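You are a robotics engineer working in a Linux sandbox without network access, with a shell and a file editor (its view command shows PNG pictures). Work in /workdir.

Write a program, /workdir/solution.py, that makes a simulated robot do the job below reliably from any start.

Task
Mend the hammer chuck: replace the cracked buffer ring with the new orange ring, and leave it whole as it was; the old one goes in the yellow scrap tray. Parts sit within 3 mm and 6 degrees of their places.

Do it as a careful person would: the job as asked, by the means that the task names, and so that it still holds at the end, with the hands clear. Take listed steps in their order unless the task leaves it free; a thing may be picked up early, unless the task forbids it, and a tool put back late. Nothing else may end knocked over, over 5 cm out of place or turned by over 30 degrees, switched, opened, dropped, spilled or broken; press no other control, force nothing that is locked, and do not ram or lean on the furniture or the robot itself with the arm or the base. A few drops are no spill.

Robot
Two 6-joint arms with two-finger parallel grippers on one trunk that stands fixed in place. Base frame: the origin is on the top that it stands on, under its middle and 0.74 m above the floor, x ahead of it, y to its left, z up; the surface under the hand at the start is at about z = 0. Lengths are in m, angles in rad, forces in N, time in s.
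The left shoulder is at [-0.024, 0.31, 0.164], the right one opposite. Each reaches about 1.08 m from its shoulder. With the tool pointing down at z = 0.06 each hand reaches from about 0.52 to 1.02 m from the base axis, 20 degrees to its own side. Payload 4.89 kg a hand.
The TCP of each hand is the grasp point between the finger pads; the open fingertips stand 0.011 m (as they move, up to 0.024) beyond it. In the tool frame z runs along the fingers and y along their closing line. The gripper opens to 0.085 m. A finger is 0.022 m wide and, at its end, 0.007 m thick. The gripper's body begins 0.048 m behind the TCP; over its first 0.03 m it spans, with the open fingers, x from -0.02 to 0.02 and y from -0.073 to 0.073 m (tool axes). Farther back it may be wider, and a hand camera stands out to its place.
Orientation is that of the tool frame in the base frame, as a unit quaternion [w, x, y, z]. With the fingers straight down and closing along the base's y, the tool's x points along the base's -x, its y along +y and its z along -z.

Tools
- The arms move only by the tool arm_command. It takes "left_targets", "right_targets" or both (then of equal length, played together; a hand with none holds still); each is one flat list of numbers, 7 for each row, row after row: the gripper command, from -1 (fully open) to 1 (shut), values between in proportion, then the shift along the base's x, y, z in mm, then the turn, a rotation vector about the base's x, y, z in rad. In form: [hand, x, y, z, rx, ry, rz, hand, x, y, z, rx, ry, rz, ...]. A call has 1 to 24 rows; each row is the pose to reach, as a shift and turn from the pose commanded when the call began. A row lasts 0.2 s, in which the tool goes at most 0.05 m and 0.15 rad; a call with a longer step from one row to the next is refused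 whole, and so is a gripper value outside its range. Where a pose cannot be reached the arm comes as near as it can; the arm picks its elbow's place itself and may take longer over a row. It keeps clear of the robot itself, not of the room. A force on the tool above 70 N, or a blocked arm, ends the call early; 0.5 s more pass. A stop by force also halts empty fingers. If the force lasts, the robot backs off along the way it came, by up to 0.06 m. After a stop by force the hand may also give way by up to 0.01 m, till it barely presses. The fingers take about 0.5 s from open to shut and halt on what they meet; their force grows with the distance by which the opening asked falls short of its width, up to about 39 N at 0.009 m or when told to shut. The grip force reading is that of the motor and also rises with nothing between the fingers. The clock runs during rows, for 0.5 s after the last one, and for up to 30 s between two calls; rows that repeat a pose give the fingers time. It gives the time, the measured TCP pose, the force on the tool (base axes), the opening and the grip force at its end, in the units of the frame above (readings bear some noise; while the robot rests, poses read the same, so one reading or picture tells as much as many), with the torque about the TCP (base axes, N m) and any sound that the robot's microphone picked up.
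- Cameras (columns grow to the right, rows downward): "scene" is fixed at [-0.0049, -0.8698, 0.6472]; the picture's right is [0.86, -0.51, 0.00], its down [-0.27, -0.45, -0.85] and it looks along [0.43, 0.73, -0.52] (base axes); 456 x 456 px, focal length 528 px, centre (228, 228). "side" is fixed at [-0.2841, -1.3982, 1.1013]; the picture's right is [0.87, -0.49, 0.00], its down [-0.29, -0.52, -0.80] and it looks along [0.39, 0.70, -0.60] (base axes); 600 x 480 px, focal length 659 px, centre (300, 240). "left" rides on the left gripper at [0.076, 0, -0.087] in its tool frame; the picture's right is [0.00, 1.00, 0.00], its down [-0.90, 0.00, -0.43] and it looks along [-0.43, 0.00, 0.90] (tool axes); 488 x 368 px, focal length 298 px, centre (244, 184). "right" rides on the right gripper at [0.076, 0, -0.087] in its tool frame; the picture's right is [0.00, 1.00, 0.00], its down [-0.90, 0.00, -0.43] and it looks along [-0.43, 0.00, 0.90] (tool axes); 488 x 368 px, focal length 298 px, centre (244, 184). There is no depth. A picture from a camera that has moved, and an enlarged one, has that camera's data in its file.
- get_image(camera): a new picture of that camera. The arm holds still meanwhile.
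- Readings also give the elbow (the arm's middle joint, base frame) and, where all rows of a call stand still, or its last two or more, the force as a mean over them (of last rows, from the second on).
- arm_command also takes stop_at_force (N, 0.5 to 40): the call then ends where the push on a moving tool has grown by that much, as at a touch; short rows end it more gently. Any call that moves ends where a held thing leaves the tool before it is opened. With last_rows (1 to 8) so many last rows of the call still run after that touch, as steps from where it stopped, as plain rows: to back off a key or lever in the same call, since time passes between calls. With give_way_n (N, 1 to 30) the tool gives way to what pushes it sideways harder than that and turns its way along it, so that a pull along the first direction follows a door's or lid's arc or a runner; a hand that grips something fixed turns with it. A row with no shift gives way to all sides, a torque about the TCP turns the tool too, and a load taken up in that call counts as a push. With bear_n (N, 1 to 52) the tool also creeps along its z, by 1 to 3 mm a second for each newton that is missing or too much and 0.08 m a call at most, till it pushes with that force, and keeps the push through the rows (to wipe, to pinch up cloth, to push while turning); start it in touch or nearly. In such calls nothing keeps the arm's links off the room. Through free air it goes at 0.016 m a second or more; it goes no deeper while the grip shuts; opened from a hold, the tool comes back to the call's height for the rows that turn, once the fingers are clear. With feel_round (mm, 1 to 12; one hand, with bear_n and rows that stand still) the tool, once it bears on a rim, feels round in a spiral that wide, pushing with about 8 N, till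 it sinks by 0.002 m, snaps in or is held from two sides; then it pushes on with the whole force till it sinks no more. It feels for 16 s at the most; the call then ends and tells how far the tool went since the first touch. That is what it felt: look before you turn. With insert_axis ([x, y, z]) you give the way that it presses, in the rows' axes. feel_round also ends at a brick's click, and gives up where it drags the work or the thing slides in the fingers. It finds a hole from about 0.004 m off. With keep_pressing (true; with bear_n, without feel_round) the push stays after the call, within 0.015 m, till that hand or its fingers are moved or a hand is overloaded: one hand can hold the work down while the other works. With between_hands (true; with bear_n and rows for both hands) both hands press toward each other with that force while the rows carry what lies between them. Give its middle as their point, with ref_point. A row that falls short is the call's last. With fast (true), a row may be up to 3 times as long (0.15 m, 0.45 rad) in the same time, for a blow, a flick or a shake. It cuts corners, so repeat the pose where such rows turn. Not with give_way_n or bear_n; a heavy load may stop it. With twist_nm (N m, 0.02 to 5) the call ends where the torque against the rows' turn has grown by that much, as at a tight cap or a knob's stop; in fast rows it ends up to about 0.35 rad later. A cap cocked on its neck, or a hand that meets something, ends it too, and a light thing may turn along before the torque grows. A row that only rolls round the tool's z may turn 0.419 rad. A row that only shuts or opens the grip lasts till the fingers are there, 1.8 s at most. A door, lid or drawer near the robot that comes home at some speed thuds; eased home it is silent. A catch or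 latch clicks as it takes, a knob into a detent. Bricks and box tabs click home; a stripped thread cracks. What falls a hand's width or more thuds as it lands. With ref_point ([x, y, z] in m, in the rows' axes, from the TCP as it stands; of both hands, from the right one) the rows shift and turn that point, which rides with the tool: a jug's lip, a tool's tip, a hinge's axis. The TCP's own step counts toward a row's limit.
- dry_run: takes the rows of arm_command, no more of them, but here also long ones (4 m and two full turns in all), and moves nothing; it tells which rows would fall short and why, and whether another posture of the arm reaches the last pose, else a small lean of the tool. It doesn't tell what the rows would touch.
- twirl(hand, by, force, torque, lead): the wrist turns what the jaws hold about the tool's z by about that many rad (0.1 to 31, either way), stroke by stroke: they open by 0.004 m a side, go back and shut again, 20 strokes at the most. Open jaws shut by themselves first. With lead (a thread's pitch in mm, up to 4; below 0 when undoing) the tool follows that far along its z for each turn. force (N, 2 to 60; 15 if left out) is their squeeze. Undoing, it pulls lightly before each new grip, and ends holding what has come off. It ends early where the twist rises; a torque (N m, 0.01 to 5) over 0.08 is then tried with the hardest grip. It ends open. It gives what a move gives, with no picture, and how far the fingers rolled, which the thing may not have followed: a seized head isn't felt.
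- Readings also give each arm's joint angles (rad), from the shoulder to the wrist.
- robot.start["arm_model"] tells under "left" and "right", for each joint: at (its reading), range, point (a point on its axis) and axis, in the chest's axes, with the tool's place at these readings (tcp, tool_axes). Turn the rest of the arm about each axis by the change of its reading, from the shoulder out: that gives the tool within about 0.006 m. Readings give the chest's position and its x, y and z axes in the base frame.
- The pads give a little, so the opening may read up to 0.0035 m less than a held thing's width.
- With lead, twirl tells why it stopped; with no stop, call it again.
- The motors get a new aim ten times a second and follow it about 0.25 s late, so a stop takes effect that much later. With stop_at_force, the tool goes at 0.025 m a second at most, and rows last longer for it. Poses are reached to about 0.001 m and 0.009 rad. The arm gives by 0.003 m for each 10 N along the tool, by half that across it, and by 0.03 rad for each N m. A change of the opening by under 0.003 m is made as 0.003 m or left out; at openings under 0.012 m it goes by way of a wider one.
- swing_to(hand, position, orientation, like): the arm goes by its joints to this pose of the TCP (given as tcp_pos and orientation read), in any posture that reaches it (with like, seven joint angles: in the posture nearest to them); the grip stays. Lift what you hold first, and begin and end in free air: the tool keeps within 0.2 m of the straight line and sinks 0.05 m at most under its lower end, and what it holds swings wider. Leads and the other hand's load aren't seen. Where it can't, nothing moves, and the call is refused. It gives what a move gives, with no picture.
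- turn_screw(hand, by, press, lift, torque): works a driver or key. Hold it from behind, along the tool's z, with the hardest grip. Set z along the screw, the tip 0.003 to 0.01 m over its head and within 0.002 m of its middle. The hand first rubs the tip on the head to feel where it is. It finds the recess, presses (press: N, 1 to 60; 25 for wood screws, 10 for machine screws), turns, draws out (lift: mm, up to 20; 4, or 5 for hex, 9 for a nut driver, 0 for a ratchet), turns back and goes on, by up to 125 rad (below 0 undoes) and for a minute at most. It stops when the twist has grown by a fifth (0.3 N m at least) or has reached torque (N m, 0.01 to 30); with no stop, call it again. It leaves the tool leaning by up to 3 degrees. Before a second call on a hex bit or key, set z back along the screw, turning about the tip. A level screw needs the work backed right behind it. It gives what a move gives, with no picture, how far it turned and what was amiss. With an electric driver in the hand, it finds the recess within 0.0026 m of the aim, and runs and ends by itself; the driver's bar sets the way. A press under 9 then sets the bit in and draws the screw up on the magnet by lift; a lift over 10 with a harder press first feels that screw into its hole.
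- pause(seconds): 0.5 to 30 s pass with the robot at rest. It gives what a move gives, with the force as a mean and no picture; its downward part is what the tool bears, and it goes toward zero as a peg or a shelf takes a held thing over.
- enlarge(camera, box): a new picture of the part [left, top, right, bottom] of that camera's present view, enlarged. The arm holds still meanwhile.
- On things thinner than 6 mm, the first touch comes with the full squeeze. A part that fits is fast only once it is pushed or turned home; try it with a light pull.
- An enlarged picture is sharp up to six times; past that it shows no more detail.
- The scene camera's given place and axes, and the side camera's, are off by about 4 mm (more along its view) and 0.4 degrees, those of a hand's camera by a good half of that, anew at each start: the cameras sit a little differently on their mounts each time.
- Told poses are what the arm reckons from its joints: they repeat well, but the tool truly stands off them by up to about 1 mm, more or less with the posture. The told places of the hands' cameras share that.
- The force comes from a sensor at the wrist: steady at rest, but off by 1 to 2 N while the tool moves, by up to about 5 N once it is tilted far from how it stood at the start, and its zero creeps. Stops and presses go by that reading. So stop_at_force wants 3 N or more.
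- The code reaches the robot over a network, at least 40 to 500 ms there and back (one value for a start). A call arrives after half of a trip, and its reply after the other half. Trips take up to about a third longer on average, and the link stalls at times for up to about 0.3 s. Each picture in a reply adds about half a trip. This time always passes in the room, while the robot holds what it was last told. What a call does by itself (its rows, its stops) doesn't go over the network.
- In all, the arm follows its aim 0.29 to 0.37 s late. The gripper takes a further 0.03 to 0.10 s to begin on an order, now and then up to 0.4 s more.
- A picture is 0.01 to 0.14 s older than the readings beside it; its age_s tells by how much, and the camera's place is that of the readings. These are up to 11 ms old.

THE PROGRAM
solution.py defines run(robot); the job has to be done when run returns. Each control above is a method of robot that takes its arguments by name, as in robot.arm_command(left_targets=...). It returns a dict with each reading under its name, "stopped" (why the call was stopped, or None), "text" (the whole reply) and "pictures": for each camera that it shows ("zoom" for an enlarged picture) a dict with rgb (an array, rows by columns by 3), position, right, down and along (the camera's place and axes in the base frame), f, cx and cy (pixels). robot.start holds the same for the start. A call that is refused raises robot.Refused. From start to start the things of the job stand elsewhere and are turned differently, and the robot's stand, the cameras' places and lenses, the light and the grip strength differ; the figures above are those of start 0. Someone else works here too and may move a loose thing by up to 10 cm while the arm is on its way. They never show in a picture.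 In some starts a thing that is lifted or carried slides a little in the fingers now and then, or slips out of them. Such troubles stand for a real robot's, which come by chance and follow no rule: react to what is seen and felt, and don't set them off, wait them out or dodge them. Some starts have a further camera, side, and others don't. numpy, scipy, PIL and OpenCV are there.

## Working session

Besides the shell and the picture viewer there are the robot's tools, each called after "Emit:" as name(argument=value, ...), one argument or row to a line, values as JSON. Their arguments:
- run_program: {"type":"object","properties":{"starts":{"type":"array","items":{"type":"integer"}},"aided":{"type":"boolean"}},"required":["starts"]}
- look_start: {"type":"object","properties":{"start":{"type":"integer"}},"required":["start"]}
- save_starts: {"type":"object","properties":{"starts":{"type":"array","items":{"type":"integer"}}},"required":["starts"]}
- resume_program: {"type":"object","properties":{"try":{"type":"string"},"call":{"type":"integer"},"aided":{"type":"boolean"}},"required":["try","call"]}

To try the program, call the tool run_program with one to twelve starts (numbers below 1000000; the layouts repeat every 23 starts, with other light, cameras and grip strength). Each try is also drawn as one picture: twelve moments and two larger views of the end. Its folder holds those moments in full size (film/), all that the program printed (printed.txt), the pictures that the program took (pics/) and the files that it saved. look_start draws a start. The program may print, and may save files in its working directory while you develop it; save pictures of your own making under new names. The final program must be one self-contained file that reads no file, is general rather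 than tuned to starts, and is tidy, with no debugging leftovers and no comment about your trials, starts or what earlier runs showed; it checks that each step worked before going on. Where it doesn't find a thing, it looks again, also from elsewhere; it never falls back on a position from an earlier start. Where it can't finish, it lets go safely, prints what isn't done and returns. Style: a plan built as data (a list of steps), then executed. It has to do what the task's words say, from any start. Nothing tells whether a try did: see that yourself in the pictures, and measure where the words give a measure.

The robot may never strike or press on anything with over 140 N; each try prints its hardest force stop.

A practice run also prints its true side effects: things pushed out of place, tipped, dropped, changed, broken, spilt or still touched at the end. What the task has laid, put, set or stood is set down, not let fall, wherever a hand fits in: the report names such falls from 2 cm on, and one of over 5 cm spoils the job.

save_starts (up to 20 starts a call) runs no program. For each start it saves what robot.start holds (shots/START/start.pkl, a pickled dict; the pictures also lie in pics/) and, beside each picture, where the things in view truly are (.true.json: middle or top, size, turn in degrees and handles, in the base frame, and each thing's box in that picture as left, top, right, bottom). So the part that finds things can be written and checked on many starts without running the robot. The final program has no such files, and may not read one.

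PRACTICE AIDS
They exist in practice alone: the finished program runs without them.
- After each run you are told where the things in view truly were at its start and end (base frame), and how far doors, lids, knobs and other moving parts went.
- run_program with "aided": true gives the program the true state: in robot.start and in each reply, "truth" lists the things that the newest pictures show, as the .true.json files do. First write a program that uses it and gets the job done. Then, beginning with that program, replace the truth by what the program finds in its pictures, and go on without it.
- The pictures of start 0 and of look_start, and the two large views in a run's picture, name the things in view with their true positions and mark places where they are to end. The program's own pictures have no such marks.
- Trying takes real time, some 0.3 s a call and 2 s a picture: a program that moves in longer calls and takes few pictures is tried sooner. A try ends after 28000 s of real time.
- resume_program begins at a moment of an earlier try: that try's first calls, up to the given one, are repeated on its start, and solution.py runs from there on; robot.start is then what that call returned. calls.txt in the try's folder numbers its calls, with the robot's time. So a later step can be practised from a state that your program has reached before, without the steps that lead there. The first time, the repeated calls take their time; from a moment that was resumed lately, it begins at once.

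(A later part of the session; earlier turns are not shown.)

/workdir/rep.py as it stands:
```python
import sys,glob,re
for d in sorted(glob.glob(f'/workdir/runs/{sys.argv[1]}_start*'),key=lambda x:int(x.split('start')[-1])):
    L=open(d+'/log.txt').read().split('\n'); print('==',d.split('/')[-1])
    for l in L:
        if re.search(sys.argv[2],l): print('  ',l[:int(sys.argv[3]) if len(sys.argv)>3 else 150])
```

Emit:
run_program(
  starts=[1,3,4,5,8,12],
  aided=true,
)

```text
start 1: the program ran to its end; ended at 467 s after 274 calls; force stops 0; side effects: none; picture: runs/013_start1/film.png
truly, at the start (base frame, m): hammer nose barrel middle [0.205, -0.333, 0.064], turned -35.0 degrees; orange ring middle [0.399, -0.225, 0.007], turned 86.0 degrees; grey grip sleeve middle [0.205, -0.333, 0.083], turned -35.0 degrees; black dust cap middle [0.205, -0.333, 0.12], turned -35.0 degrees; scrap tray top [0.471, -0.37, 0.004], turned -90.0 degrees; upper drill shell middle [0.392, 0.118, 0.012], turned -90.0 degrees; drill battery middle [0.259, 0.165, 0.024], turned -90.0 degrees; hammer chuck leaflet middle [0.629, -0.239, 0.133], turned -90.0 degrees; grey terminal block middle [0.491, 0.215, 0.015], turned -90.0 degrees; green control board middle [0.491, 0.275, 0.016], turned -90.0 degrees; yellow scrap tray middle [0.471, -0.37, 0.015], turned -90.0 degrees; lower drill shell middle [0.337, 0.316, 0.018], turned -90.0 degrees
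truly, at the end (base frame, m): hammer nose barrel middle [0.205, -0.333, 0.064], turned -35.0 degrees; orange ring middle [0.205, -0.333, 0.069], turned 159.0 degrees; grey grip sleeve middle [0.205, -0.333, 0.083], turned -35.0 degrees; black dust cap middle [0.205, -0.333, 0.122], turned 174.0 degrees; cracked buffer ring middle [0.466, -0.37, 0.011], turned -22.0 degrees; scrap tray top [0.471, -0.37, 0.004], turned -90.0 degrees; yellow scrap tray middle [0.471, -0.37, 0.015], turned -90.0 degrees; tall black ring gear middle [0.326, -0.6, 0.01], turned -90.0 degrees
The chuck is mended and the cracked ring lies in the scrap tray.
calls 274 clock 466.4 cpu 12

start 3: the program ran to its end; ended at 572 s after 387 calls; force stops 0; side effects: none; picture: runs/013_start3/film.png
truly, at the start (base frame, m): hammer nose barrel middle [0.381, -0.355, 0.064], turned -127.0 degrees; orange ring middle [0.36, -0.529, 0.007], turned -161.0 degrees; grey grip sleeve middle [0.381, -0.355, 0.083], turned -127.0 degrees; black dust cap middle [0.381, -0.355, 0.12], turned -127.0 degrees; scrap tray top [0.169, -0.598, 0.004], turned -174.0 degrees; tall black ring gear middle [0.326, -0.8, 0.01], turned -90.0 degrees; upper drill shell middle [0.392, -0.082, 0.012], turned -90.0 degrees; grey terminal block middle [0.491, 0.015, 0.015], turned -90.0 degrees; short bronze ring gear middle [0.416, -0.8, 0.007], turned -90.0 degrees; green control board middle [0.491, 0.075, 0.016], turned -90.0 degrees; gearbox housing middle [0.336, -0.92, 0.038], turned -90.0 degrees; cordless drill leaflet middle [0.637, 0.145, 0.133], turned -90.0 degrees; blue capacitor middle [0.491, 0.13, 0.015], turned -90.0 degrees; lower drill shell middle [0.337, 0.116, 0.018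], turned -90.0 degrees; large ball bearing middle [0.426, -0.93, 0.005], turned -90.0 degrees; gearbox end cover middle [0.503, -0.8, 0.008], turned -90.0 degrees
truly, at the end (base frame, m): hammer nose barrel middle [0.38, -0.355, 0.064], turned -127.0 degrees; orange ring middle [0.38, -0.355, 0.069], turned -161.0 degrees; grey grip sleeve middle [0.38, -0.354, 0.083], turned -159.0 degrees; black dust cap middle [0.38, -0.354, 0.122], turned -128.0 degrees; cracked buffer ring middle [0.168, -0.598, 0.011], turned 116.0 degrees; scrap tray top [0.17, -0.598, 0.004], turned -174.0 degrees; hammer chuck leaflet middle [0.628, -0.346, 0.133], turned -90.0 degrees; drill motor middle [0.494, 0.21, 0.018], turned -90.0 degrees; cordless drill leaflet middle [0.637, 0.145, 0.133], turned -90.0 degrees; blue capacitor middle [0.491, 0.13, 0.015], turned -90.0 degrees; lower drill shell middle [0.337, 0.116, 0.018], turned -90.0 degrees; green control board middle [0.491, 0.075, 0.016], turned -90.0 degrees; trigger switch middle [0.251, 0.338, 0.016], turned -90.0 degrees; upper drill shell middle [0.392, -0.082, 0.012], turned -90.0 degrees; grey terminal block middle [0.491, 0.015, 0.015], turned -90.0 degrees
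dust cap: it does not slide onto the spindle
The chuck is mended and the cracked ring lies in the scrap tray.
calls 387 clock 572.0 cpu 23

start 4: the program ran to its end; ended at 440 s after 298 calls; force stops 0; side effects: th old buffer was dropped, not set down; picture: runs/013_start4/film.png
truly, at the start (base frame, m): hammer nose barrel middle [0.291, -0.411, 0.064], turned -87.0 degrees; orange ring middle [0.293, -0.28, 0.007], turned -45.0 degrees; grey grip sleeve middle [0.291, -0.411, 0.083], turned -87.0 degrees; black dust cap middle [0.291, -0.411, 0.12], turned -87.0 degrees; scrap tray top [0.421, -0.47, 0.004], turned -90.0 degrees; cordless drill leaflet middle [0.587, 0.245, 0.133], turned -90.0 degrees; grey terminal block middle [0.441, 0.115, 0.015], turned -90.0 degrees; upper drill shell middle [0.342, 0.018, 0.012], turned -90.0 degrees; green control board middle [0.441, 0.175, 0.016], turned -90.0 degrees; blue capacitor middle [0.441, 0.23, 0.015], turned -90.0 degrees; hammer chuck leaflet middle [0.586, -0.348, 0.133], turned -88.0 degrees; gearbox housing middle [0.286, -0.82, 0.038], turned -90.0 degrees
truly, at the end (base frame, m): hammer nose barrel middle [0.291, -0.41, 0.064], turned -87.0 degrees; orange ring middle [0.291, -0.41, 0.069], turned -120.0 degrees; grey grip sleeve middle [0.291, -0.411, 0.083], turned -162.0 degrees; black dust cap middle [0.291, -0.41, 0.122], turned -145.0 degrees; cracked buffer ring middle [0.425, -0.461, 0.011], turned -53.0 degrees; scrap tray top [0.421, -0.47, 0.004], turned -90.0 degrees; yellow scrap tray middle [0.421, -0.47, 0.015], turned -90.0 degrees; hammer chuck leaflet middle [0.586, -0.348, 0.133], turned -88.0 degrees; gearbox housing middle [0.286, -0.82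, 0.038], turned -90.0 degrees
grip sleeve: it is no longer under the hand
The chuck is mended and the cracked ring lies in the scrap tray.
calls 298 clock 439.7 cpu 16

start 5: the program ran to its end; ended at 580 s after 462 calls; force stops 0; side effects: none; picture: runs/013_start5/film.png
truly, at the start (base frame, m): hammer nose barrel middle [0.429, -0.356, 0.064], turned -142.0 degrees; orange ring middle [0.261, -0.429, 0.007], turned 131.0 degrees; grey grip sleeve middle [0.429, -0.356, 0.083], turned -142.0 degrees; black dust cap middle [0.429, -0.356, 0.12], turned -142.0 degrees; scrap tray top [0.471, -0.52, 0.004], turned -90.0 degrees; upper drill shell middle [0.392, -0.032, 0.012], turned -90.0 degrees; hammer chuck leaflet middle [0.643, -0.387, 0.133], turned -89.0 degrees; yellow scrap tray middle [0.471, -0.52, 0.015], turned -90.0 degrees; drill battery middle [0.259, 0.015, 0.024], turned -90.0 degrees; grey terminal block middle [0.491, 0.065, 0.015], turned -90.0 degrees; green control board middle [0.491, 0.125, 0.016], turned -90.0 degrees; lower drill shell middle [0.337, 0.166, 0.018], turned -90.0 degrees; gearbox end cover middle [0.503, -0.75, 0.008], turned -90.0 degrees; blue capacitor middle [0.491, 0.18, 0.015], turned -90.0 degrees; short bronze ring gear middle [0.416, -0.75, 0.007], turned -90.0 degrees; cordless drill leaflet middle [0.637, 0.195, 0.133], turned -90.0 degrees
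truly, at the end (base frame, m): hammer nose barrel middle [0.428, -0.356, 0.064], turned -142.0 degrees; orange ring middle [0.429, -0.356, 0.125], turned 127.0 degrees; bronze stop ring middle [0.35, -0.454, 0.005], turned -143.0 degrees; grey grip sleeve middle [0.431, -0.221, 0.025], turned -157.0 degrees; black dust cap middle [0.345, -0.262, 0.012], turned 173.0 degrees; cracked buffer ring middle [0.471, -0.519, 0.011], turned 113.0 degrees; scrap tray top [0.471, -0.52, 0.004], turned -90.0 degrees; hammer chuck leaflet middle [0.643, -0.387, 0.133], turned -89.0 degrees; drill motor middle [0.494, 0.26, 0.018], turned -90.0 degrees; cordless drill leaflet middle [0.637, 0.195, 0.133], turned -90.0 degrees; blue capacitor middle [0.491, 0.18, 0.015], turned -90.0 degrees; lower drill shell middle [0.337, 0.166, 0.018], turned -90.0 degrees; green control board middle [0.491, 0.125, 0.016], turned -90.0 degrees; grey terminal block middle [0.491, 0.065, 0.015], turned -90.0 degrees; upper drill shell middle [0.392, -0.032, 0.012], turned -90.0 degrees; yellow scrap tray middle [0.471, -0.52, 0.015], turned -90.0 degrees
cracked ring: neither hand can get to it
orange ring: it sits crooked in the fingers
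orange ring: it does not slide onto the spindle
orange ring: it slipped out of the fingers
orange ring: it is no longer under the hand
orange ring: it is no longer under the hand
orange ring: it is no longer under the hand
orange ring: it is no longer under the hand
orange ring: it is no longer under the hand
orange ring: it is no longer under the hand
orange ring: it is no longer under the hand
Stopped: the orange ring could not be brought to the spindle. Not done: orange ring to the spindle, stop ring to the spindle, grip sleeve to the spindle, dust cap to the spindle
calls 462 clock 579.5 cpu 82

start 8: the program ran to its end; ended at 478 s after 330 calls; force stops 0; side effects: none; picture: runs/013_start8/film.png
truly, at the start (base frame, m): hammer nose barrel middle [0.395, -0.346, 0.064], turned -68.0 degrees; orange ring middle [0.366, -0.535, 0.007], turned 162.0 degrees; grey grip sleeve middle [0.395, -0.346, 0.083], turned -68.0 degrees; black dust cap middle [0.395, -0.346, 0.12], turned -68.0 degrees; scrap tray top [0.214, -0.406, 0.004], turned -9.0 degrees; hammer chuck leaflet middle [0.581, -0.395, 0.133], turned -88.0 degrees; upper drill shell middle [0.342, -0.032, 0.012], turned -90.0 degrees; grey terminal block middle [0.441, 0.065, 0.015], turned -90.0 degrees; drill battery middle [0.209, 0.015, 0.024], turned -90.0 degrees; green control board middle [0.441, 0.125, 0.016], turned -90.0 degrees; lower drill shell middle [0.287, 0.166, 0.018], turned -90.0 degrees; blue capacitor middle [0.441, 0.18, 0.015], turned -90.0 degrees; cordless drill leaflet middle [0.587, 0.195, 0.133], turned -90.0 degrees; drill motor middle [0.444, 0.26, 0.018], turned -90.0 degrees; yellow scrap tray middle [0.214, -0.406, 0.015], turned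 -9.0 degrees
truly, at the end (base frame, m): hammer nose barrel middle [0.395, -0.346, 0.064], turned -68.0 degrees; orange ring middle [0.395, -0.346, 0.069], turned 160.0 degrees; grey grip sleeve middle [0.395, -0.346, 0.083], turned -69.0 degrees; black dust cap middle [0.395, -0.346, 0.122], turned -127.0 degrees; cracked buffer ring middle [0.213, -0.404, 0.011], turned -47.0 degrees; scrap tray top [0.216, -0.406, 0.004], turned -9.0 degrees; hammer chuck leaflet middle [0.581, -0.395, 0.133], turned -88.0 degrees; cordless drill leaflet middle [0.587, 0.195, 0.133], turned -90.0 degrees; drill motor middle [0.444, 0.26, 0.018], turned -90.0 degrees; blue capacitor middle [0.441, 0.18, 0.015], turned -90.0 degrees; green control board middle [0.441, 0.125, 0.016], turned -90.0 degrees; yellow scrap tray middle [0.216, -0.406, 0.015], turned -9.0 degrees; lower drill shell middle [0.287, 0.166, 0.018], turned -90.0 degrees; grey terminal block middle [0.441, 0.065, 0.015], turned -90.0 degrees; upper drill shell middle [0.342, -0.032, 0.012], turned -90.0 degrees
grip sleeve: it slipped out of the fingers
grip sleeve: it is no longer under the hand
The chuck is mended and the cracked ring lies in the scrap tray.
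calls 330 clock 478.0 cpu 19

start 12: the program ran to its end; ended at 1325 s after 961 calls; force stops 0; side effects: none; picture: runs/013_start12/film.png
truly, at the start (base frame, m): hammer nose barrel middle [0.361, -0.224, 0.064], turned -101.0 degrees; orange ring middle [0.186, -0.331, 0.007], turned 62.0 degrees; grey grip sleeve middle [0.361, -0.224, 0.083], turned -101.0 degrees; black dust cap middle [0.361, -0.224, 0.12], turned -101.0 degrees; scrap tray top [0.471, -0.37, 0.004], turned -90.0 degrees; short bronze ring gear middle [0.416, -0.6, 0.007], turned -90.0 degrees; gearbox end cover middle [0.503, -0.6, 0.008], turned -90.0 degrees; yellow scrap tray middle [0.471, -0.37, 0.015], turned -90.0 degrees; tall black ring gear middle [0.326, -0.6, 0.01], turned -90.0 degrees; upper drill shell middle [0.392, 0.118, 0.012], turned -90.0 degrees; large ball bearing middle [0.426, -0.73, 0.005], turned -90.0 degrees; hammer chuck leaflet middle [0.634, -0.233, 0.133], turned -90.0 degrees; gearbox housing middle [0.336, -0.72, 0.038], turned -90.0 degrees; drill battery middle [0.259, 0.165, 0.024], turned -90.0 degrees
truly, at the end (base frame, m): hammer nose barrel middle [0.36, -0.223, 0.064], turned -101.0 degrees; orange ring middle [0.186, -0.331, 0.007], turned 62.0 degrees; bronze stop ring middle [0.234, -0.196, 0.005], turned -100.0 degrees; grey grip sleeve middle [0.399, -0.097, 0.025], turned -146.0 degrees; black dust cap middle [0.284, -0.327, 0.012], turned -101.0 degrees; cracked buffer ring middle [0.36, -0.223, 0.075], turned -98.0 degrees; scrap tray top [0.471, -0.37, 0.004], turned -90.0 degrees; yellow scrap tray middle [0.471, -0.37, 0.015], turned -90.0 degrees; green control board middle [0.491, 0.275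, 0.016], turned -90.0 degrees; grey terminal block middle [0.491, 0.215, 0.015], turned -90.0 degrees; lower drill shell middle [0.337, 0.316, 0.018], turned -90.0 degrees; cordless drill leaflet middle [0.637, 0.345, 0.133], turned -90.0 degrees; blue capacitor middle [0.491, 0.33, 0.015], turned -90.0 degrees; upper drill shell middle [0.392, 0.118, 0.012], turned -90.0 degrees; hammer chuck leaflet middle [0.634, -0.233, 0.133], turned -90.0 degrees; drill battery middle [0.259, 0.165, 0.024], turned -90.0 degrees
cracked ring: it is not between the fingers
cracked ring: the cracked ring is nowhere to be seen
cracked ring: the cracked ring is nowhere to be seen
cracked ring: the cracked ring is nowhere to be seen
cracked ring: the cracked ring is nowhere to be seen
cracked ring: the cracked ring is nowhere to be seen
cracked ring: the cracked ring is nowhere to be seen
cracked ring: the cracked ring is nowhere to be seen
cracked ring: the cracked ring is nowhere to be seen
cracked ring: the cracked ring is nowhere to be seen
Stopped: the cracked ring could not be brought to the tray. Not done: cracked ring to the tray, orange ring to the spindle, stop ring to the spindle, grip sleeve to the spindle, dust cap to the spindle
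calls 961 clock 1325.4 cpu 235
```

```bash
cd /workdir && for s in 1 3 4 8; do echo == $s; tail -13 runs/013_start$s/log.txt | grep -v "get_image\|enlarge\|^bring" | cut -c1-130 | sed -n '2,3p;6,8p'; done; python3 rep.py 013 "^look_in_hand|^calibrate" 125
```

```text
== 1
   #268 t453 l (205.8 -333.4 175.6) F [-0.1, 0.5, 0.5] w19.2 gf0.1   
   #269 t458 l (205.2 -334.1 157.8) F [-0.4, 0.6, 2.5] w19.7 gf0.9 {'stop_at_force': 32} stopped in row 19 (left hand): the force 
press_home ['dust cap'] (False, 'left') 0.0s
fit [] (205.2 -333.5 1.3) shape 0.74 col 0.98 az1.000 0.1s
fit [] (205.2 -333.5 109.2) shape 0.80 col 0.98 az1.000 0.0s
== 3
   #381 t560 r (379.3 -354.8 176.5) F [0.3, 0.9, 0.3] w19.2 gf0.1   
   #382 t565 r (380.7 -354.2 157.9) F [1.1, 0.5, 2.0] w16.1 gf0.8 {'stop_at_force': 32} stopped in row 18 (right hand): the force 
press_home ['dust cap'] (False, 'right') 0.0s
fit [] (379.7 -353.8 1.2) shape 0.78 col 0.98 az1.000 0.1s
fit [] (379.7 -353.8 109.2) shape 0.85 col 0.98 az1.000 0.0s
== 4
   #292 t431 l (289.2 -410.6 189.9) F [-0.1, 0.4, -0.6] w19.2 gf0.0   
   #293 t432 l (289.2 -410.7 189.9) F [-0.1, 0.1, -0.4] w19.2 gf0.1   
fit [] (289.8 -410.8 1.1) shape 0.76 col 0.95 az1.000 0.1s
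fit [] (289.8 -410.8 109.0) shape 0.85 col 0.99 az1.000 0.0s
spot_on_spindle ['dust cap'] True (289.4 -410.9 120.0) az1.00 ERR(-1.6 -0.9 -2.0) tilt0 5 0.2s
== 8
   #324 t467 r (394.6 -346.4 176.0) F [0.7, 0.4, 0.5] w19.2 gf0.0   
   #325 t471 r (395.7 -346.7 157.8) F [0.6, 1.5, 2.4] w19.2 gf0.0 {'stop_at_force': 32} stopped in row 18 (right hand): the force 
press_home ['dust cap'] (False, 'right') 0.0s
fit [] (394.2 -346.0 1.3) shape 0.72 col 0.96 az1.000 0.1s
fit [] (394.2 -346.0 109.2) shape 0.77 col 0.99 az1.000 0.0s
== 013_start1
   calibrate ['barrel'] (-0.9 0.9 0.6)(-0.7 -0.3 -0.6) 0.7s
   look_in_hand [] dust cap hold (-1.2 0.1 25.1) lean 1.2 w43.5 ERR(-0.7 -0.2 0.8) tilt0 0.2s
   look_in_hand [] grip sleeve hold (-0.3 1.0 36.0) lean 0.1 w58.1 ERR(0.4 1.1 0.1) tilt0 0.1s
   look_in_hand [] stop ring hold (-0.0 1.2 23.7) lean 0.0 w46.7 ERR(0.1 1.6 0.1) tilt1 0.1s
   look_in_hand [] cracked ring hold (0.8 0.6 24.9) lean 0.9 w46.7 ERR(1.5 0.5 -0.5) tilt3 0.1s
   look_in_hand [] orange ring hold (-0.4 0.6 24.5) lean -0.5 w47.3 ERR(-0.8 1.2 -0.1) tilt0 0.1s
   look_in_hand [] orange ring hold (0.2 -0.2 24.4) lean -0.4 w47.3 ERR(0.3 -0.3 -0.5) tilt0 0.1s
   look_in_hand [] stop ring hold (-1.5 0.1 24.4) lean 0.4 w46.7 ERR(-1.4 0.3 1.0) tilt0 0.1s
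   look_in_hand [] stop ring hold (-0.7 0.1 23.7) lean 0.2 w46.7 ERR(-0.9 -0.4 0.5) tilt0 0.1s
   look_in_hand [] grip sleeve hold (-0.5 -0.2 35.3) lean 0.3 w57.5 ERR(-0.5 -0.5 -0.0) tilt0 0.1s
   look_in_hand [] grip sleeve hold (-0.8 -0.0 35.3) lean 0.5 w57.5 ERR(-0.5 0.3 -0.2) tilt0 0.1s
   look_in_hand [] dust cap hold (-0.6 0.2 25.4) lean 0.9 w42.4 ERR(-0.9 0.5 0.8) tilt0 0.2s
   look_in_hand [] dust cap hold (-0.6 -0.1 25.0) lean 0.8 w42.4 ERR(-1.1 -0.2 1.1) tilt1 0.1s
== 013_start3
   calibrate ['barrel'] (-0.5 -0.4 -0.2)(-0.2 -0.8 1.1) 0.7s
   look_in_hand [] dust cap hold (-1.3 0.0 24.6) lean 1.2 w43.7 ERR(-0.8 0.3 0.6) tilt1 0.2s
   look_in_hand [] grip sleeve hold (0.3 0.0 35.3) lean 0.5 w58.1 ERR(-1.1 0.0 0.5) tilt0 0.1s
   look_in_hand [] stop ring hold (-0.7 0.5 24.4) lean -0.7 w46.3 ERR(-0.4 -0.2 0.5) tilt1 0.1s
   look_in_hand [] cracked ring hold (0.4 0.4 28.2) lean -1.1 w47.3 ERR(0.8 0.3 -0.5) tilt0 0.1s
   look_in_hand [] cracked ring hold (-2.5 0.7 22.8) lean 21.2 w46.8 ERR(0.6 0.6 -0.3) tilt159 0.1s
   look_in_hand [] cracked ring hold (0.8 0.7 24.4) lean -0.8 w47.3 ERR(0.3 0.4 0.0) tilt180 0.1s
   look_in_hand [] orange ring hold (0.4 -0.2 22.7) lean -0.2 w47.5 ERR(1.4 -0.1 0.1) tilt0 0.1s
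   look_in_hand [] orange ring hold (0.6 -0.1 22.3) lean -0.5 w47.5 ERR(1.3 0.1 0.1) tilt0 0.1s
   look_in_hand [] stop ring hold (-0.1 -0.2 24.0) lean 0.3 w46.3 ERR(0.2 0.1 0.6) tilt0 0.1s
   look_in_hand [] stop ring hold (-0.5 -0.3 24.5) lean 0.6 w46.3 ERR(0.5 -0.6 1.4) tilt0 0.1s
   look_in_hand [] grip sleeve hold (-0.5 0.1 34.9) lean 0.0 w58.1 ERR(0.1 -0.6 0.3) tilt0 0.1s
   look_in_hand [] grip sleeve hold (-0.2 0.0 34.8) lean 0.2 w58.1 ERR(0.8 -0.1 0.6) tilt0 0.1s
   look_in_hand [] dust cap hold (-1.1 -0.3 24.9) lean 1.5 w42.5 ERR(0.2 0.2 0.4) tilt0 0.2s
   look_in_hand [] dust cap hold (-0.8 -0.3 25.2) lean 1.5 w42.5 ERR(-0.4 -0.8 1.1) tilt1 0.2s
   look_in_hand [] dust cap hold (-1.0 -0.5 24.4) lean 0.9 w42.7 ERR(-0.1 -0.6 0.9) tilt0 0.1s
   look_in_hand [] dust cap hold (-0.6 -0.5 24.4) lean 0.9 w42.7 ERR(0.1 -0.6 1.2) tilt0 0.1s
== 013_start4
   calibrate ['barrel'] (0.0 -1.0 0.1)(0.4 -0.9 2.2) 0.8s
   look_in_hand [] dust cap hold (-0.4 1.2 25.5) lean 1.0 w43.9 ERR(0.6 0.7 1.0) tilt0 0.2s
   look_in_hand [] grip sleeve hold (-0.0 0.2 34.9) lean 0.2 w58.1 ERR(1.3 -0.5 -0.1) tilt1 0.1s
   look_in_hand [] stop ring hold (0.1 -0.6 23.8) lean 0.2 w46.8 ERR(1.1 -1.0 0.4) tilt0 0.1s
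   look_in_hand [] cracked ring hold (0.6 -1.0 30.9) lean -0.6 w47.5 ERR(1.0 -1.2 -1.0) tilt2 0.1s
   look_in_hand [] orange ring hold (0.3 -1.4 23.0) lean -0.8 w47.5 ERR(-0.3 -1.3 0.6) tilt0 0.1s
   look_in_hand [] orange ring hold (-1.0 -0.3 23.1) lean -0.8 w47.5 ERR(-1.3 -0.2 0.4) tilt1 0.1s
   look_in_hand [] stop ring hold (-0.1 -0.6 24.6) lean -0.1 w46.8 ERR(-0.6 -0.4 0.5) tilt0 0.1s
   look_in_hand [] stop ring hold (-0.1 -0.4 24.4) lean 0.1 w46.8 ERR(-1.4 0.1 0.7) tilt0 0.1s
   look_in_hand [] grip sleeve hold (-0.1 -1.2 35.8) lean 0.5 w58.1 ERR(-0.8 -0.6 0.4) tilt1 0.1s
   look_in_hand [] grip sleeve hold (-0.2 -0.6 36.2) lean 0.4 w58.1 ERR(-0.9 -0.8 -0.0) tilt1 0.1s
   look_in_hand [] dust cap hold (-0.2 -0.2 25.7) lean 0.5 w42.5 ERR(-1.4 0.5 0.8) tilt1 0.2s
   look_in_hand [] dust cap hold (-0.0 -0.1 25.7) lean 0.5 w42.5 ERR(-1.7 -0.1 1.1) tilt1 0.2s
== 013_start5
   calibrate ['barrel'] (2.6 -1.4 1.1)(0.4 2.4 -2.0) 0.8s
   look_in_hand [] dust cap hold (-0.9 -0.1 24.8) lean 0.9 w43.7 ERR(-0.5 -0.1 0.2) tilt0 0.2s
   look_in_hand [] grip sleeve hold (-0.4 0.2 35.4) lean 0.5 w58.0 ERR(0.0 0.3 0.0) tilt0 0.1s
   look_in_hand [] stop ring hold (-0.8 0.2 24.2) lean 0.3 w46.5 ERR(0.1 0.5 0.7) tilt0 0.1s
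   look_in_hand [] cracked ring hold (0.7 0.5 29.6) lean -1.4 w47.3 ERR(0.9 0.5 -1.6) tilt0 0.1s
   look_in_hand [] cracked ring hold (-0.8 0.2 21.7) lean 12.7 w47.3 ERR(0.4 -0.4 -0.4) tilt167 0.1s
   look_in_hand [] orange ring hold (-2.6 -0.1 25.6) lean 17.1 w47.6 ERR(0.6 -0.1 -0.3) tilt17 0.1s
   look_in_hand [] orange ring hold (-2.6 -0.0 25.7) lean 17.3 w47.6 ERR(1.3 -0.1 0.1) tilt17 0.1s
   look_in_hand [] orange ring hold (1.1 0.0 22.5) lean -1.0 w47.6 ERR(1.2 -0.1 -0.8) tilt0 0.1s
   look_in_hand [] orange ring hold (1.1 0.5 22.7) lean -0.8 w47.6 ERR(0.8 0.0 -0.9) tilt1 0.1s
== 013_start8
   calibrate ['barrel'] (1.2 0.3 3.6)(-0.4 0.7 0.0) 0.8s
   look_in_hand [] dust cap hold (-0.1 -0.2 25.0) lean 1.4 w43.5 ERR(-0.4 0.0 0.3) tilt0 0.2s
   look_in_hand [] grip sleeve hold (-0.3 -0.7 35.1) lean 1.0 w57.6 ERR(-0.2 -0.5 -0.4) tilt1 0.1s
   look_in_hand [] stop ring hold (-0.4 -0.3 24.0) lean -0.1 w46.7 ERR(-0.1 0.5 1.2) tilt0 0.1s
   look_in_hand [] cracked ring hold (0.1 -0.5 25.0) lean 0.6 w47.4 ERR(0.8 0.1 -0.6) tilt2 0.1s
   look_in_hand [] orange ring hold (0.4 -0.6 25.2) lean -0.1 w48.0 ERR(0.8 0.0 0.1) tilt1 0.1s
   look_in_hand [] orange ring hold (0.4 -0.4 25.2) lean -0.2 w48.0 ERR(0.1 0.1 0.3) tilt0 0.1s
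   look_in_hand [] stop ring hold (0.2 -0.3 24.2) lean 0.4 w46.7 ERR(-0.9 -0.2 0.7) tilt0 0.1s
   look_in_hand [] stop ring hold (0.1 -0.4 24.0) lean 0.3 w46.7 ERR(-0.2 0.3 0.7) tilt0 0.1s
   look_in_hand [] grip sleeve hold (-2.6 -0.7 34.8) lean 8.5 w57.9 ERR(0.5 -0.1 -0.1) tilt8 0.1s
   look_in_hand [] grip sleeve hold (-0.0 -0.4 36.0) lean 0.5 w57.9 ERR(0.2 0.2 0.2) tilt0 0.1s
   look_in_hand [] grip sleeve hold (0.8 -0.2 38.6) lean 0.2 w57.6 ERR(0.5 -0.1 0.3) tilt0 0.1s
   look_in_hand [] dust cap hold (-1.8 -0.5 25.4) lean 1.0 w42.2 ERR(0.1 -0.5 0.6) tilt0 0.2s
   look_in_hand [] dust cap hold (-1.5 -0.2 25.3) lean 0.9 w42.2 ERR(-0.5 0.1 0.2) tilt0 0.1s
== 013_start12
   calibrate ['barrel'] (-0.2 -1.6 3.0)(0.2 -0.8 1.5) 0.8s
   look_in_hand [] dust cap hold (-0.4 -0.1 26.2) lean 0.9 w43.9 ERR(-1.3 0.4 0.6) tilt0 0.2s
   look_in_hand [] grip sleeve hold (-1.2 0.1 35.3) lean 0.6 w57.6 ERR(-2.0 0.3 -0.4) tilt1 0.1s
   look_in_hand [] stop ring hold (-0.5 0.6 23.4) lean -0.1 w46.8 ERR(-0.9 0.2 0.9) tilt0 0.1s
   look_in_hand [] TROUBLE it is not between the fingers
```

```bash
cd /workdir && wc -l src/*.py && cat src/a_vision.py
```

```text
  340 src/a_vision.py
  254 src/b_arm.py
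  561 src/c_job.py
   55 src/z_debug.py
 1210 total
"""Mend the hammer chuck: swap its cracked buffer ring for the new orange one.

The chuck is a stack on an upright spindle: buffer ring, stop ring, grip sleeve, dust cap.
PLAN lists where each part has to go. Every step measures the part in the hand camera,
carries it, and looks again to see that it arrived; a part that was lost is searched for.
Lengths are in metres, but for the profiles of the parts; poses are 4 x 4 matrices.
"""
from contextlib import suppress
from dataclasses import dataclass
from functools import lru_cache
from itertools import islice

import cv2
import numpy as np
from scipy.optimize import least_squares, minimize
from scipy.spatial.transform import Rotation

PLAN = [
    ("dust cap", "bench"),
    ("grip sleeve", "bench"),
    ("stop ring", "bench"),
    ("cracked ring", "tray"),
    ("orange ring", "spindle"),
    ("stop ring", "spindle"),
    ("grip sleeve", "spindle"),
    ("dust cap", "spindle"),
]


# ---------------------------------------------------------------- the things of the job

@dataclass(frozen=True)
class Part:
    profile: tuple           # outline (radius, height) in mm, anticlockwise from the foot
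    colour: tuple = None     # (middle, spread) of log(R/G), log(B/G), log(G), against the bench
    seat: float = 0.0        # height of its foot in the assembled chuck
    depth: float = 0.0       # height of the TCP over its foot when it is gripped
    grip: float = 0.0        # opening to ask for; soft parts are held without squashing them
    push: float = 0.0        # most force with which it is slid onto the spindle
    snap: float = 0.0        # force that presses it home, if it is a push fit
    two_faced: bool = False  # may go on either way up
    core: tuple = (0, 0)     # half sides in mm of the rectangle round which the profile runs

    @property
    def radius(self):
        return max(r for r, _ in self.profile) / 1000

    @property
    def height(self):
        return max(z for _, z in self.profile) / 1000


RUBBER_RING = dict(
    profile=((16.6, 0), (22.4, 0), (24, 1.8), (24, 12.2), (22.4, 14), (16.6, 14), (15.5, 12.6), (15.5, 1.4)),
    seat=0.062, depth=0.0235, grip=0.0468, push=6, two_faced=True)
PARTS = {
    "barrel": Part(
        profile=((0, 0), (32, 0), (32, 46), (29, 50), (24, 50), (24, 61), (23, 62), (15, 62), (15, 126.5),
                 (13.5, 128), (10, 128), (9, 127), (9, 90), (0, 90))),
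    "cracked ring": Part(colour=((0.22, -0.18, -0.75), (0.17, 0.17, 0.9)), **RUBBER_RING),
    "orange ring": Part(colour=((0.68, -0.44, -0.65), (0.36, 0.4, 1.2)), **RUBBER_RING),
    "stop ring": Part(
        profile=((16.3, 0), (23, 0), (23.5, 0.5), (23.5, 8.5), (23, 9), (16.3, 9), (15.5, 8.1), (15.5, 0.9)),
        colour=((0.24, -0.57, -0.4), (0.17, 0.33, 1.2)), seat=0.076, depth=0.023, push=8, two_faced=True),
    "grip sleeve": Part(
        profile=((25, 0), (29, 0), (29, 42.4), (25, 50), (16.4, 50), (15.4, 48.6), (15.4, 27.5), (25, 27.5)),
        colour=((-0.02, 0.03, -0.95), (0.13, 0.14, 0.75)), seat=0.058, depth=0.035, push=14),
    "dust cap": Part(
        profile=((15.5, 0), (22, 0), (22, 14), (20, 21), (16, 24), (10, 24), (9, 23), (9, 20), (15.5, 20)),
        colour=((0, 0.03, -1.4), (0.14, 0.15, 0.85)), seat=0.108, depth=0.0245, grip=0.0415, push=10, snap=32),
    "tray": Part(
        profile=((0, 0), (10, 0), (10, 30), (7, 30), (7, 4), (0, 4)), core=(50, 35),
        colour=((0.16, -1.05, -0.35), (0.16, 0.65, 1.0))),
}
ASSEMBLED = ("barrel", "cracked ring", "stop ring", "grip sleeve", "dust cap")
TRAY_FLOOR = 0.004


# ---------------------------------------------------------------- poses

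UP = np.array([0.0, 0.0, 1.0])


def turn(vector):
    return Rotation.from_rotvec(vector).as_matrix()


def pose(position, rotation=None):
    matrix = np.eye(4)
    matrix[:3, 3] = position
    if rotation is not None:
        matrix[:3, :3] = rotation
    return matrix


def shifted(frame, shift):
    return pose(frame[:3, 3] + shift, frame[:3, :3])


def place(frame, points):
    return points @ frame[:3, :3].T + frame[:3, 3]


def unit(vectors):
    return vectors / (np.linalg.norm(vectors, axis=-1, keepdims=True) + 1e-12)


def wrap(angle):
    return (angle + np.pi) % (2 * np.pi) - np.pi


def swing(start, end):
    """The shortest turn, as a rotation vector, from one direction to another."""
    normal = np.cross(start, end)
    return unit(normal) * np.arctan2(np.linalg.norm(normal), start @ end)


# ---------------------------------------------------------------- seeing

class Model:
    """The edges and the coloured skin of some parts; others may stand with them and hide them."""

    CELL = 0.25  # mm

    def __init__(self, names, others=()):
        foot = min(PARTS[name].seat for name in names)
        outlines = {name: np.array(PARTS[name].profile) + [0, 1000 * (PARTS[name].seat - foot)]
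                    for name in names + others}
        self.core = np.array(PARTS[names[0]].core) / 1000
        self.low = min(outline[:, 1].min() for outline in outlines.values()) - 2
        solid = np.zeros((600, 200), np.uint8)
        for outline in outlines.values():
            cv2.fillPoly(solid, [np.round((outline - [0, self.low]) / self.CELL).astype(np.int32)], 1)
        self.solid = cv2.erode(solid, np.ones((3, 3), np.uint8)) > 0
        self.sides = np.vstack([np.hstack([outlines[name], np.roll(outlines[name], -1, 0)])
                                for name in names]) / 1000
        rims = [self.rim(r, z, 48) for r, z in self.sides[:, :2] if r > 0]
        self.edges, self.tangents = (np.vstack(column) for column in zip(*rims))
        self.skins = {}
        for name in names:
            if PARTS[name].colour:
                middles = (outlines[name] + np.roll(outlines[name], -1, 0)) / 2000
                lengths = np.linalg.norm(outlines[name] - np.roll(outlines[name], -1, 0), axis=1)
                self.skins[name] = np.vstack([self.rim(r, z, 12)[0] for r, z in middles[lengths > 4]])
        top = self.sides[:, 1].max()
        self.middle = np.array([0, 0, top / 2])
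        self.size = np.hypot(self.sides[:, 0].max() + np.hypot(*self.core), top / 2)

    def rim(self, radius, height, count):
        """Points and tangents of the curve that one point of the profile sweeps."""
        angles = (np.arange(count) + 0.5) * 2 * np.pi / count
        out = np.column_stack([np.cos(angles), np.sin(angles)])
        if self.core.any():
            corners = np.sign(out[count // 8::count // 4]) * self.core
            shares = (np.arange(count // 4)[:, None] + 0.5) / (count // 4)
            spans = np.roll(corners, -1, 0) - corners
            out = np.repeat(unit(spans[:, ::-1] * [1, -1]), count // 4, 0)
            flat = (corners[:, None] + shares * spans[:, None]).reshape(-1, 2) + radius * out
        else:
            flat = radius * out
        return (np.column_stack([flat, np.full(count, height)]),
                np.column_stack([-out[:, 1], out[:, 0], np.zeros(count)]))

    def centred(self, middle, rotation):
        return pose(middle - rotation @ self.middle, rotation)

    def lying(self, point, rotation):
        """The pose in which it rests, turned like this, with its middle over a point."""
        frame = self.centred(point, rotation)
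        return shifted(frame, UP * (point[2] - place(frame, self.edges)[:, 2].min()))

    def flanks(self, eye):
        """Points and tangents of the straight lines along which round faces turn out of sight."""
        points, tangents = [np.zeros((0, 3))], [np.zeros((0, 3))]
        for r0, z0, r1, z1 in self.sides:
            if z1 - z0 < 0.005 or self.core.any():
                continue
            cosine = (r0 + (r1 - r0) * (eye[2] - z0) / (z1 - z0)) / (np.hypot(*eye[:2]) + 1e-9)
            for sign in (-1, 1) if abs(cosine) < 1 else ():
                angle = np.arctan2(eye[1], eye[0]) + sign * np.arccos(cosine)
                ends = [np.array([r * np.cos(angle), r * np.sin(angle), z]) for r, z in ((r0, z0), (r1, z1))]
                points.append(np.linspace(*ends, int((z1 - z0) / 0.003) + 2)[1:-1])
                tangents.append(np.tile(unit(ends[1] - ends[0]), (len(points[-1]), 1)))
        return np.vstack(points), np.vstack(tangents)

    def in_sight(self, points, eye):
        rays = points[:, None] + unit(eye - points)[:, None] * np.geomspace(0.0008, 0.11, 30)[:, None]
        radius = np.linalg.norm(np.maximum(np.abs(rays[..., :2]) - self.core, 0), axis=-1)
        row = np.clip((1000 * rays[..., 2] - self.low) / self.CELL + 0.5, 0, self.solid.shape[0] - 1)
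        column = np.clip(1000 * radius / self.CELL + 0.5, 0, self.solid.shape[1] - 1)
        return ~self.solid[row.astype(int), column.astype(int)].any(1)

    def outline(self, frame, camera):
        """The edges that a camera sees of the model at this pose, in the model's axes."""
        eye = place(np.linalg.inv(frame), camera)
        points, tangents = (np.vstack(pair) for pair in zip((self.edges, self.tangents), self.flanks(eye)))
        seen = self.in_sight(points, eye)
        return points[seen], tangents[seen]


model_of = lru_cache(maxsize=None)(Model)


@dataclass
class Sighting:
    frame: np.ndarray   # pose of the thing's foot
    shape: float        # how well the picture's edges follow the model's, at most 1
    colour: float       # share of its skin that has the right colour
    eye: np.ndarray     # pose of the camera

    @property
    def score(self):
        return self.shape * self.colour


class Picture:
    def __init__(self, shot, mount=np.eye(4), bench=None):
        axes = np.column_stack([shot["right"], shot["down"], shot["along"]])
        self.frame = pose(shot["position"], axes) @ mount
        self.focal, self.centre = shot["f"], np.array([shot["cx"], shot["cy"]]) - 0.5
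        self.log = np.log(np.asarray(shot["rgb"], np.float32) + 8)
        self.size = np.array(self.log.shape[1::-1])
        red, green, blue = cv2.split(cv2.GaussianBlur(self.log, (0, 0), 0.8))
        self.tones = np.dstack([red - green, blue - green, green])
        self.bench = self.commonest_grey() if bench is None else bench

    def commonest_grey(self):
        tones = self.tones[::4, ::4].reshape(-1, 3)
        grey = tones[(np.abs(tones[:, :2]).max(1) < 0.35) & (tones[:, 2] > np.percentile(tones[:, 2], 40))]
        return np.median(grey if len(grey) else tones, axis=0)

    def project(self, points):
        local = (points - self.frame[:3, 3]) @ self.frame[:3, :3]
        return self.centre + self.focal * local[..., :2] / np.maximum(local[..., 2:], 1e-4)

    def scale(self, point):
        """Pixels to a metre at this point."""
        return self.focal / np.linalg.norm(point - self.frame[:3, 3])

    def sample(self, image, points):
        """Values of an image at rows of points in space; zero outside the picture."""
        pixels = np.clip(self.project(points), -9, 9999).astype(np.float32)
        return np.concatenate([cv2.remap(image, pixels[i:i + 30000], None, cv2.INTER_LINEAR)
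                               for i in range(0, len(pixels), 30000)])

    def likeness(self, colour):
        distance = (((self.tones - self.bench - colour[0]) / colour[1]) ** 2).sum(-1)
        return (1 / (1 + distance ** 3)).astype(np.float32)

    def edge_field(self, blur, sharp=False):
        """Edge normals as doubled angles, of unit length or (sharp) longest on the edge's crest."""
        smooth = cv2.GaussianBlur(self.log, (0, 0), blur)
        dy, dx = (blur * slope for slope in np.gradient(smooth, axis=(0, 1)))
        xx, yy, xy = (dx * dx).sum(-1), (dy * dy).sum(-1), (dx * dy).sum(-1)
        weight = (xx + yy + 0.02 ** 2) ** (-0.75 if sharp else -1.0)
        return np.dstack([(xx - yy) * weight, 2 * xy * weight]).astype(np.float32)

    def edge_normals(self, frame, points, tangents):
        run = unit(self.project(place(frame, points + 1e-4 * tangents)) - self.project(place(frame, points)))
        return np.column_stack([run[:, 1] ** 2 - run[:, 0] ** 2, -2 * run[:, 0] * run[:, 1]])

    def colour_share(self, model, frame, shifts):
        share = np.ones(len(shifts))
        for name, skin in model.skins.items():
            seen = skin[model.in_sight(skin, place(np.linalg.inv(frame), self.frame[:3, 3]))]
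            if len(seen) >= 6:
                likeness = self.likeness(PARTS[name].colour)
                share = np.minimum(share, self.sample(likeness, place(frame, seen) + shifts[:, None]).mean(1))
        return share

    def scan(self, model, frames, shifts, count=1):
        """The likeliest poses, well apart, of a model at one of the frames plus one of the shifts."""
        step = np.linalg.norm(shifts[1] - shifts[0])
        field = self.edge_field(np.clip(0.4 * step * self.scale(frames[0][:3, 3] + shifts.mean(0)), 1, 4))
        likeness = {name: self.likeness(PARTS[name].colour) for name in list(model.skins)[-1:]}
        found = []
        for frame in frames:
            share = np.ones(len(shifts))
            for name, image in likeness.items():
                share = self.sample(image, place(frame, model.skins[name][::5]) + shifts[:, None]).mean(1)
            likely = np.flatnonzero(share > max(0.3, 0.6 * share.max()))
            blocks = np.round(shifts[likely] / 0.04) @ [1, 1e3, 1e6]
            for block in np.unique(blocks):
                group = likely[blocks == block]
                middle = shifted(frame, shifts[group].mean(0))
                points, tangents = model.outline(middle, self.frame[:3, 3])
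                if len(points):
                    edges = self.sample(field, place(frame, points) + shifts[group][:, None])
                    score = (edges * self.edge_normals(middle, points, tangents)).sum(-1).mean(1) * share[group]
                    found.append((score.max(), shifted(frame, shifts[group[score.argmax()]])))
        best = []
        for _, frame in sorted(found, key=lambda entry: -entry[0]):
            if len(best) < count and all(np.linalg.norm(frame[:3, 3] - other[:3, 3]) > 0.03 for other in best):
                best.append(frame)
        return best

    def fit(self, model, frame, axes=(), slide=None):
        """Settle a model onto the picture's edges. It may turn about the axes, and shift
        freely or only along slide."""
        scale = self.scale(frame[:3, 3])
        spins = np.reshape(axes, (-1, 3)) / model.size / 1000
        ray = unit(place(frame, model.middle) - self.frame[:3, 3])
        ways = (np.eye(3) + 3 * np.outer(ray, ray) if slide is None else slide[None]) / 1000
        for blur in (max(1.2, 0.0007 * scale), max(0.9, 0.00025 * scale)):
            start, field = frame, self.edge_field(blur, sharp=True)
            points, tangents = model.outline(start, self.frame[:3, 3])
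            if len(points) < 10:
                return Sighting(frame, 0, 0, self.frame)
            normals = self.edge_normals(start, points, tangents)

            def moved(x):
                rotation = turn(x[len(ways):] @ spins) @ start[:3, :3]
                return model.centred(place(start, model.middle) + x[:len(ways)] @ ways, rotation)

            def misfit(x):
                return 1e-4 * x @ x - (self.sample(field, place(moved(x), points)[None]) * normals).sum(-1).mean()

            freedoms = len(ways) + len(spins)
            simplex = np.vstack([np.zeros(freedoms), np.eye(freedoms)]) * 1000 * blur / scale
            frame = moved(minimize(misfit, simplex[0], method="Nelder-Mead",
                                   options={"initial_simplex": simplex, "xatol": 0.02, "fatol": 1e-4}).x)
        shape = (self.sample(self.edge_field(blur), place(frame, points)[None]) * normals).sum(-1).mean()
        return Sighting(frame, shape, self.colour_share(model, frame, np.zeros((1, 3)))[0], self.frame)


def rests(name):
    """The attitudes in which a thing can come to rest."""
    if name == "barrel":
        return [np.eye(3)]
    if name == "tray":
        return [turn(UP * yaw) for yaw in np.arange(0, np.pi, 0.13)]
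    upright = [np.eye(3)] if PARTS[name].two_faced else [np.eye(3), turn([np.pi, 0, 0])]
    yaws = np.arange(0, len(upright) * np.pi, np.pi / 10)
    return upright + [turn(UP * yaw) @ turn([0, np.pi / 2, 0]) for yaw in yaws]


def lattice(reach, step):
    """Shifts on a grid that reaches so far from zero along x, y and z."""
    lines = [np.arange(-round(r / step), round(r / step) + 1) * step for r in reach]
    return np.stack(np.meshgrid(*lines, indexing="ij"), -1).reshape(-1, 3)
```

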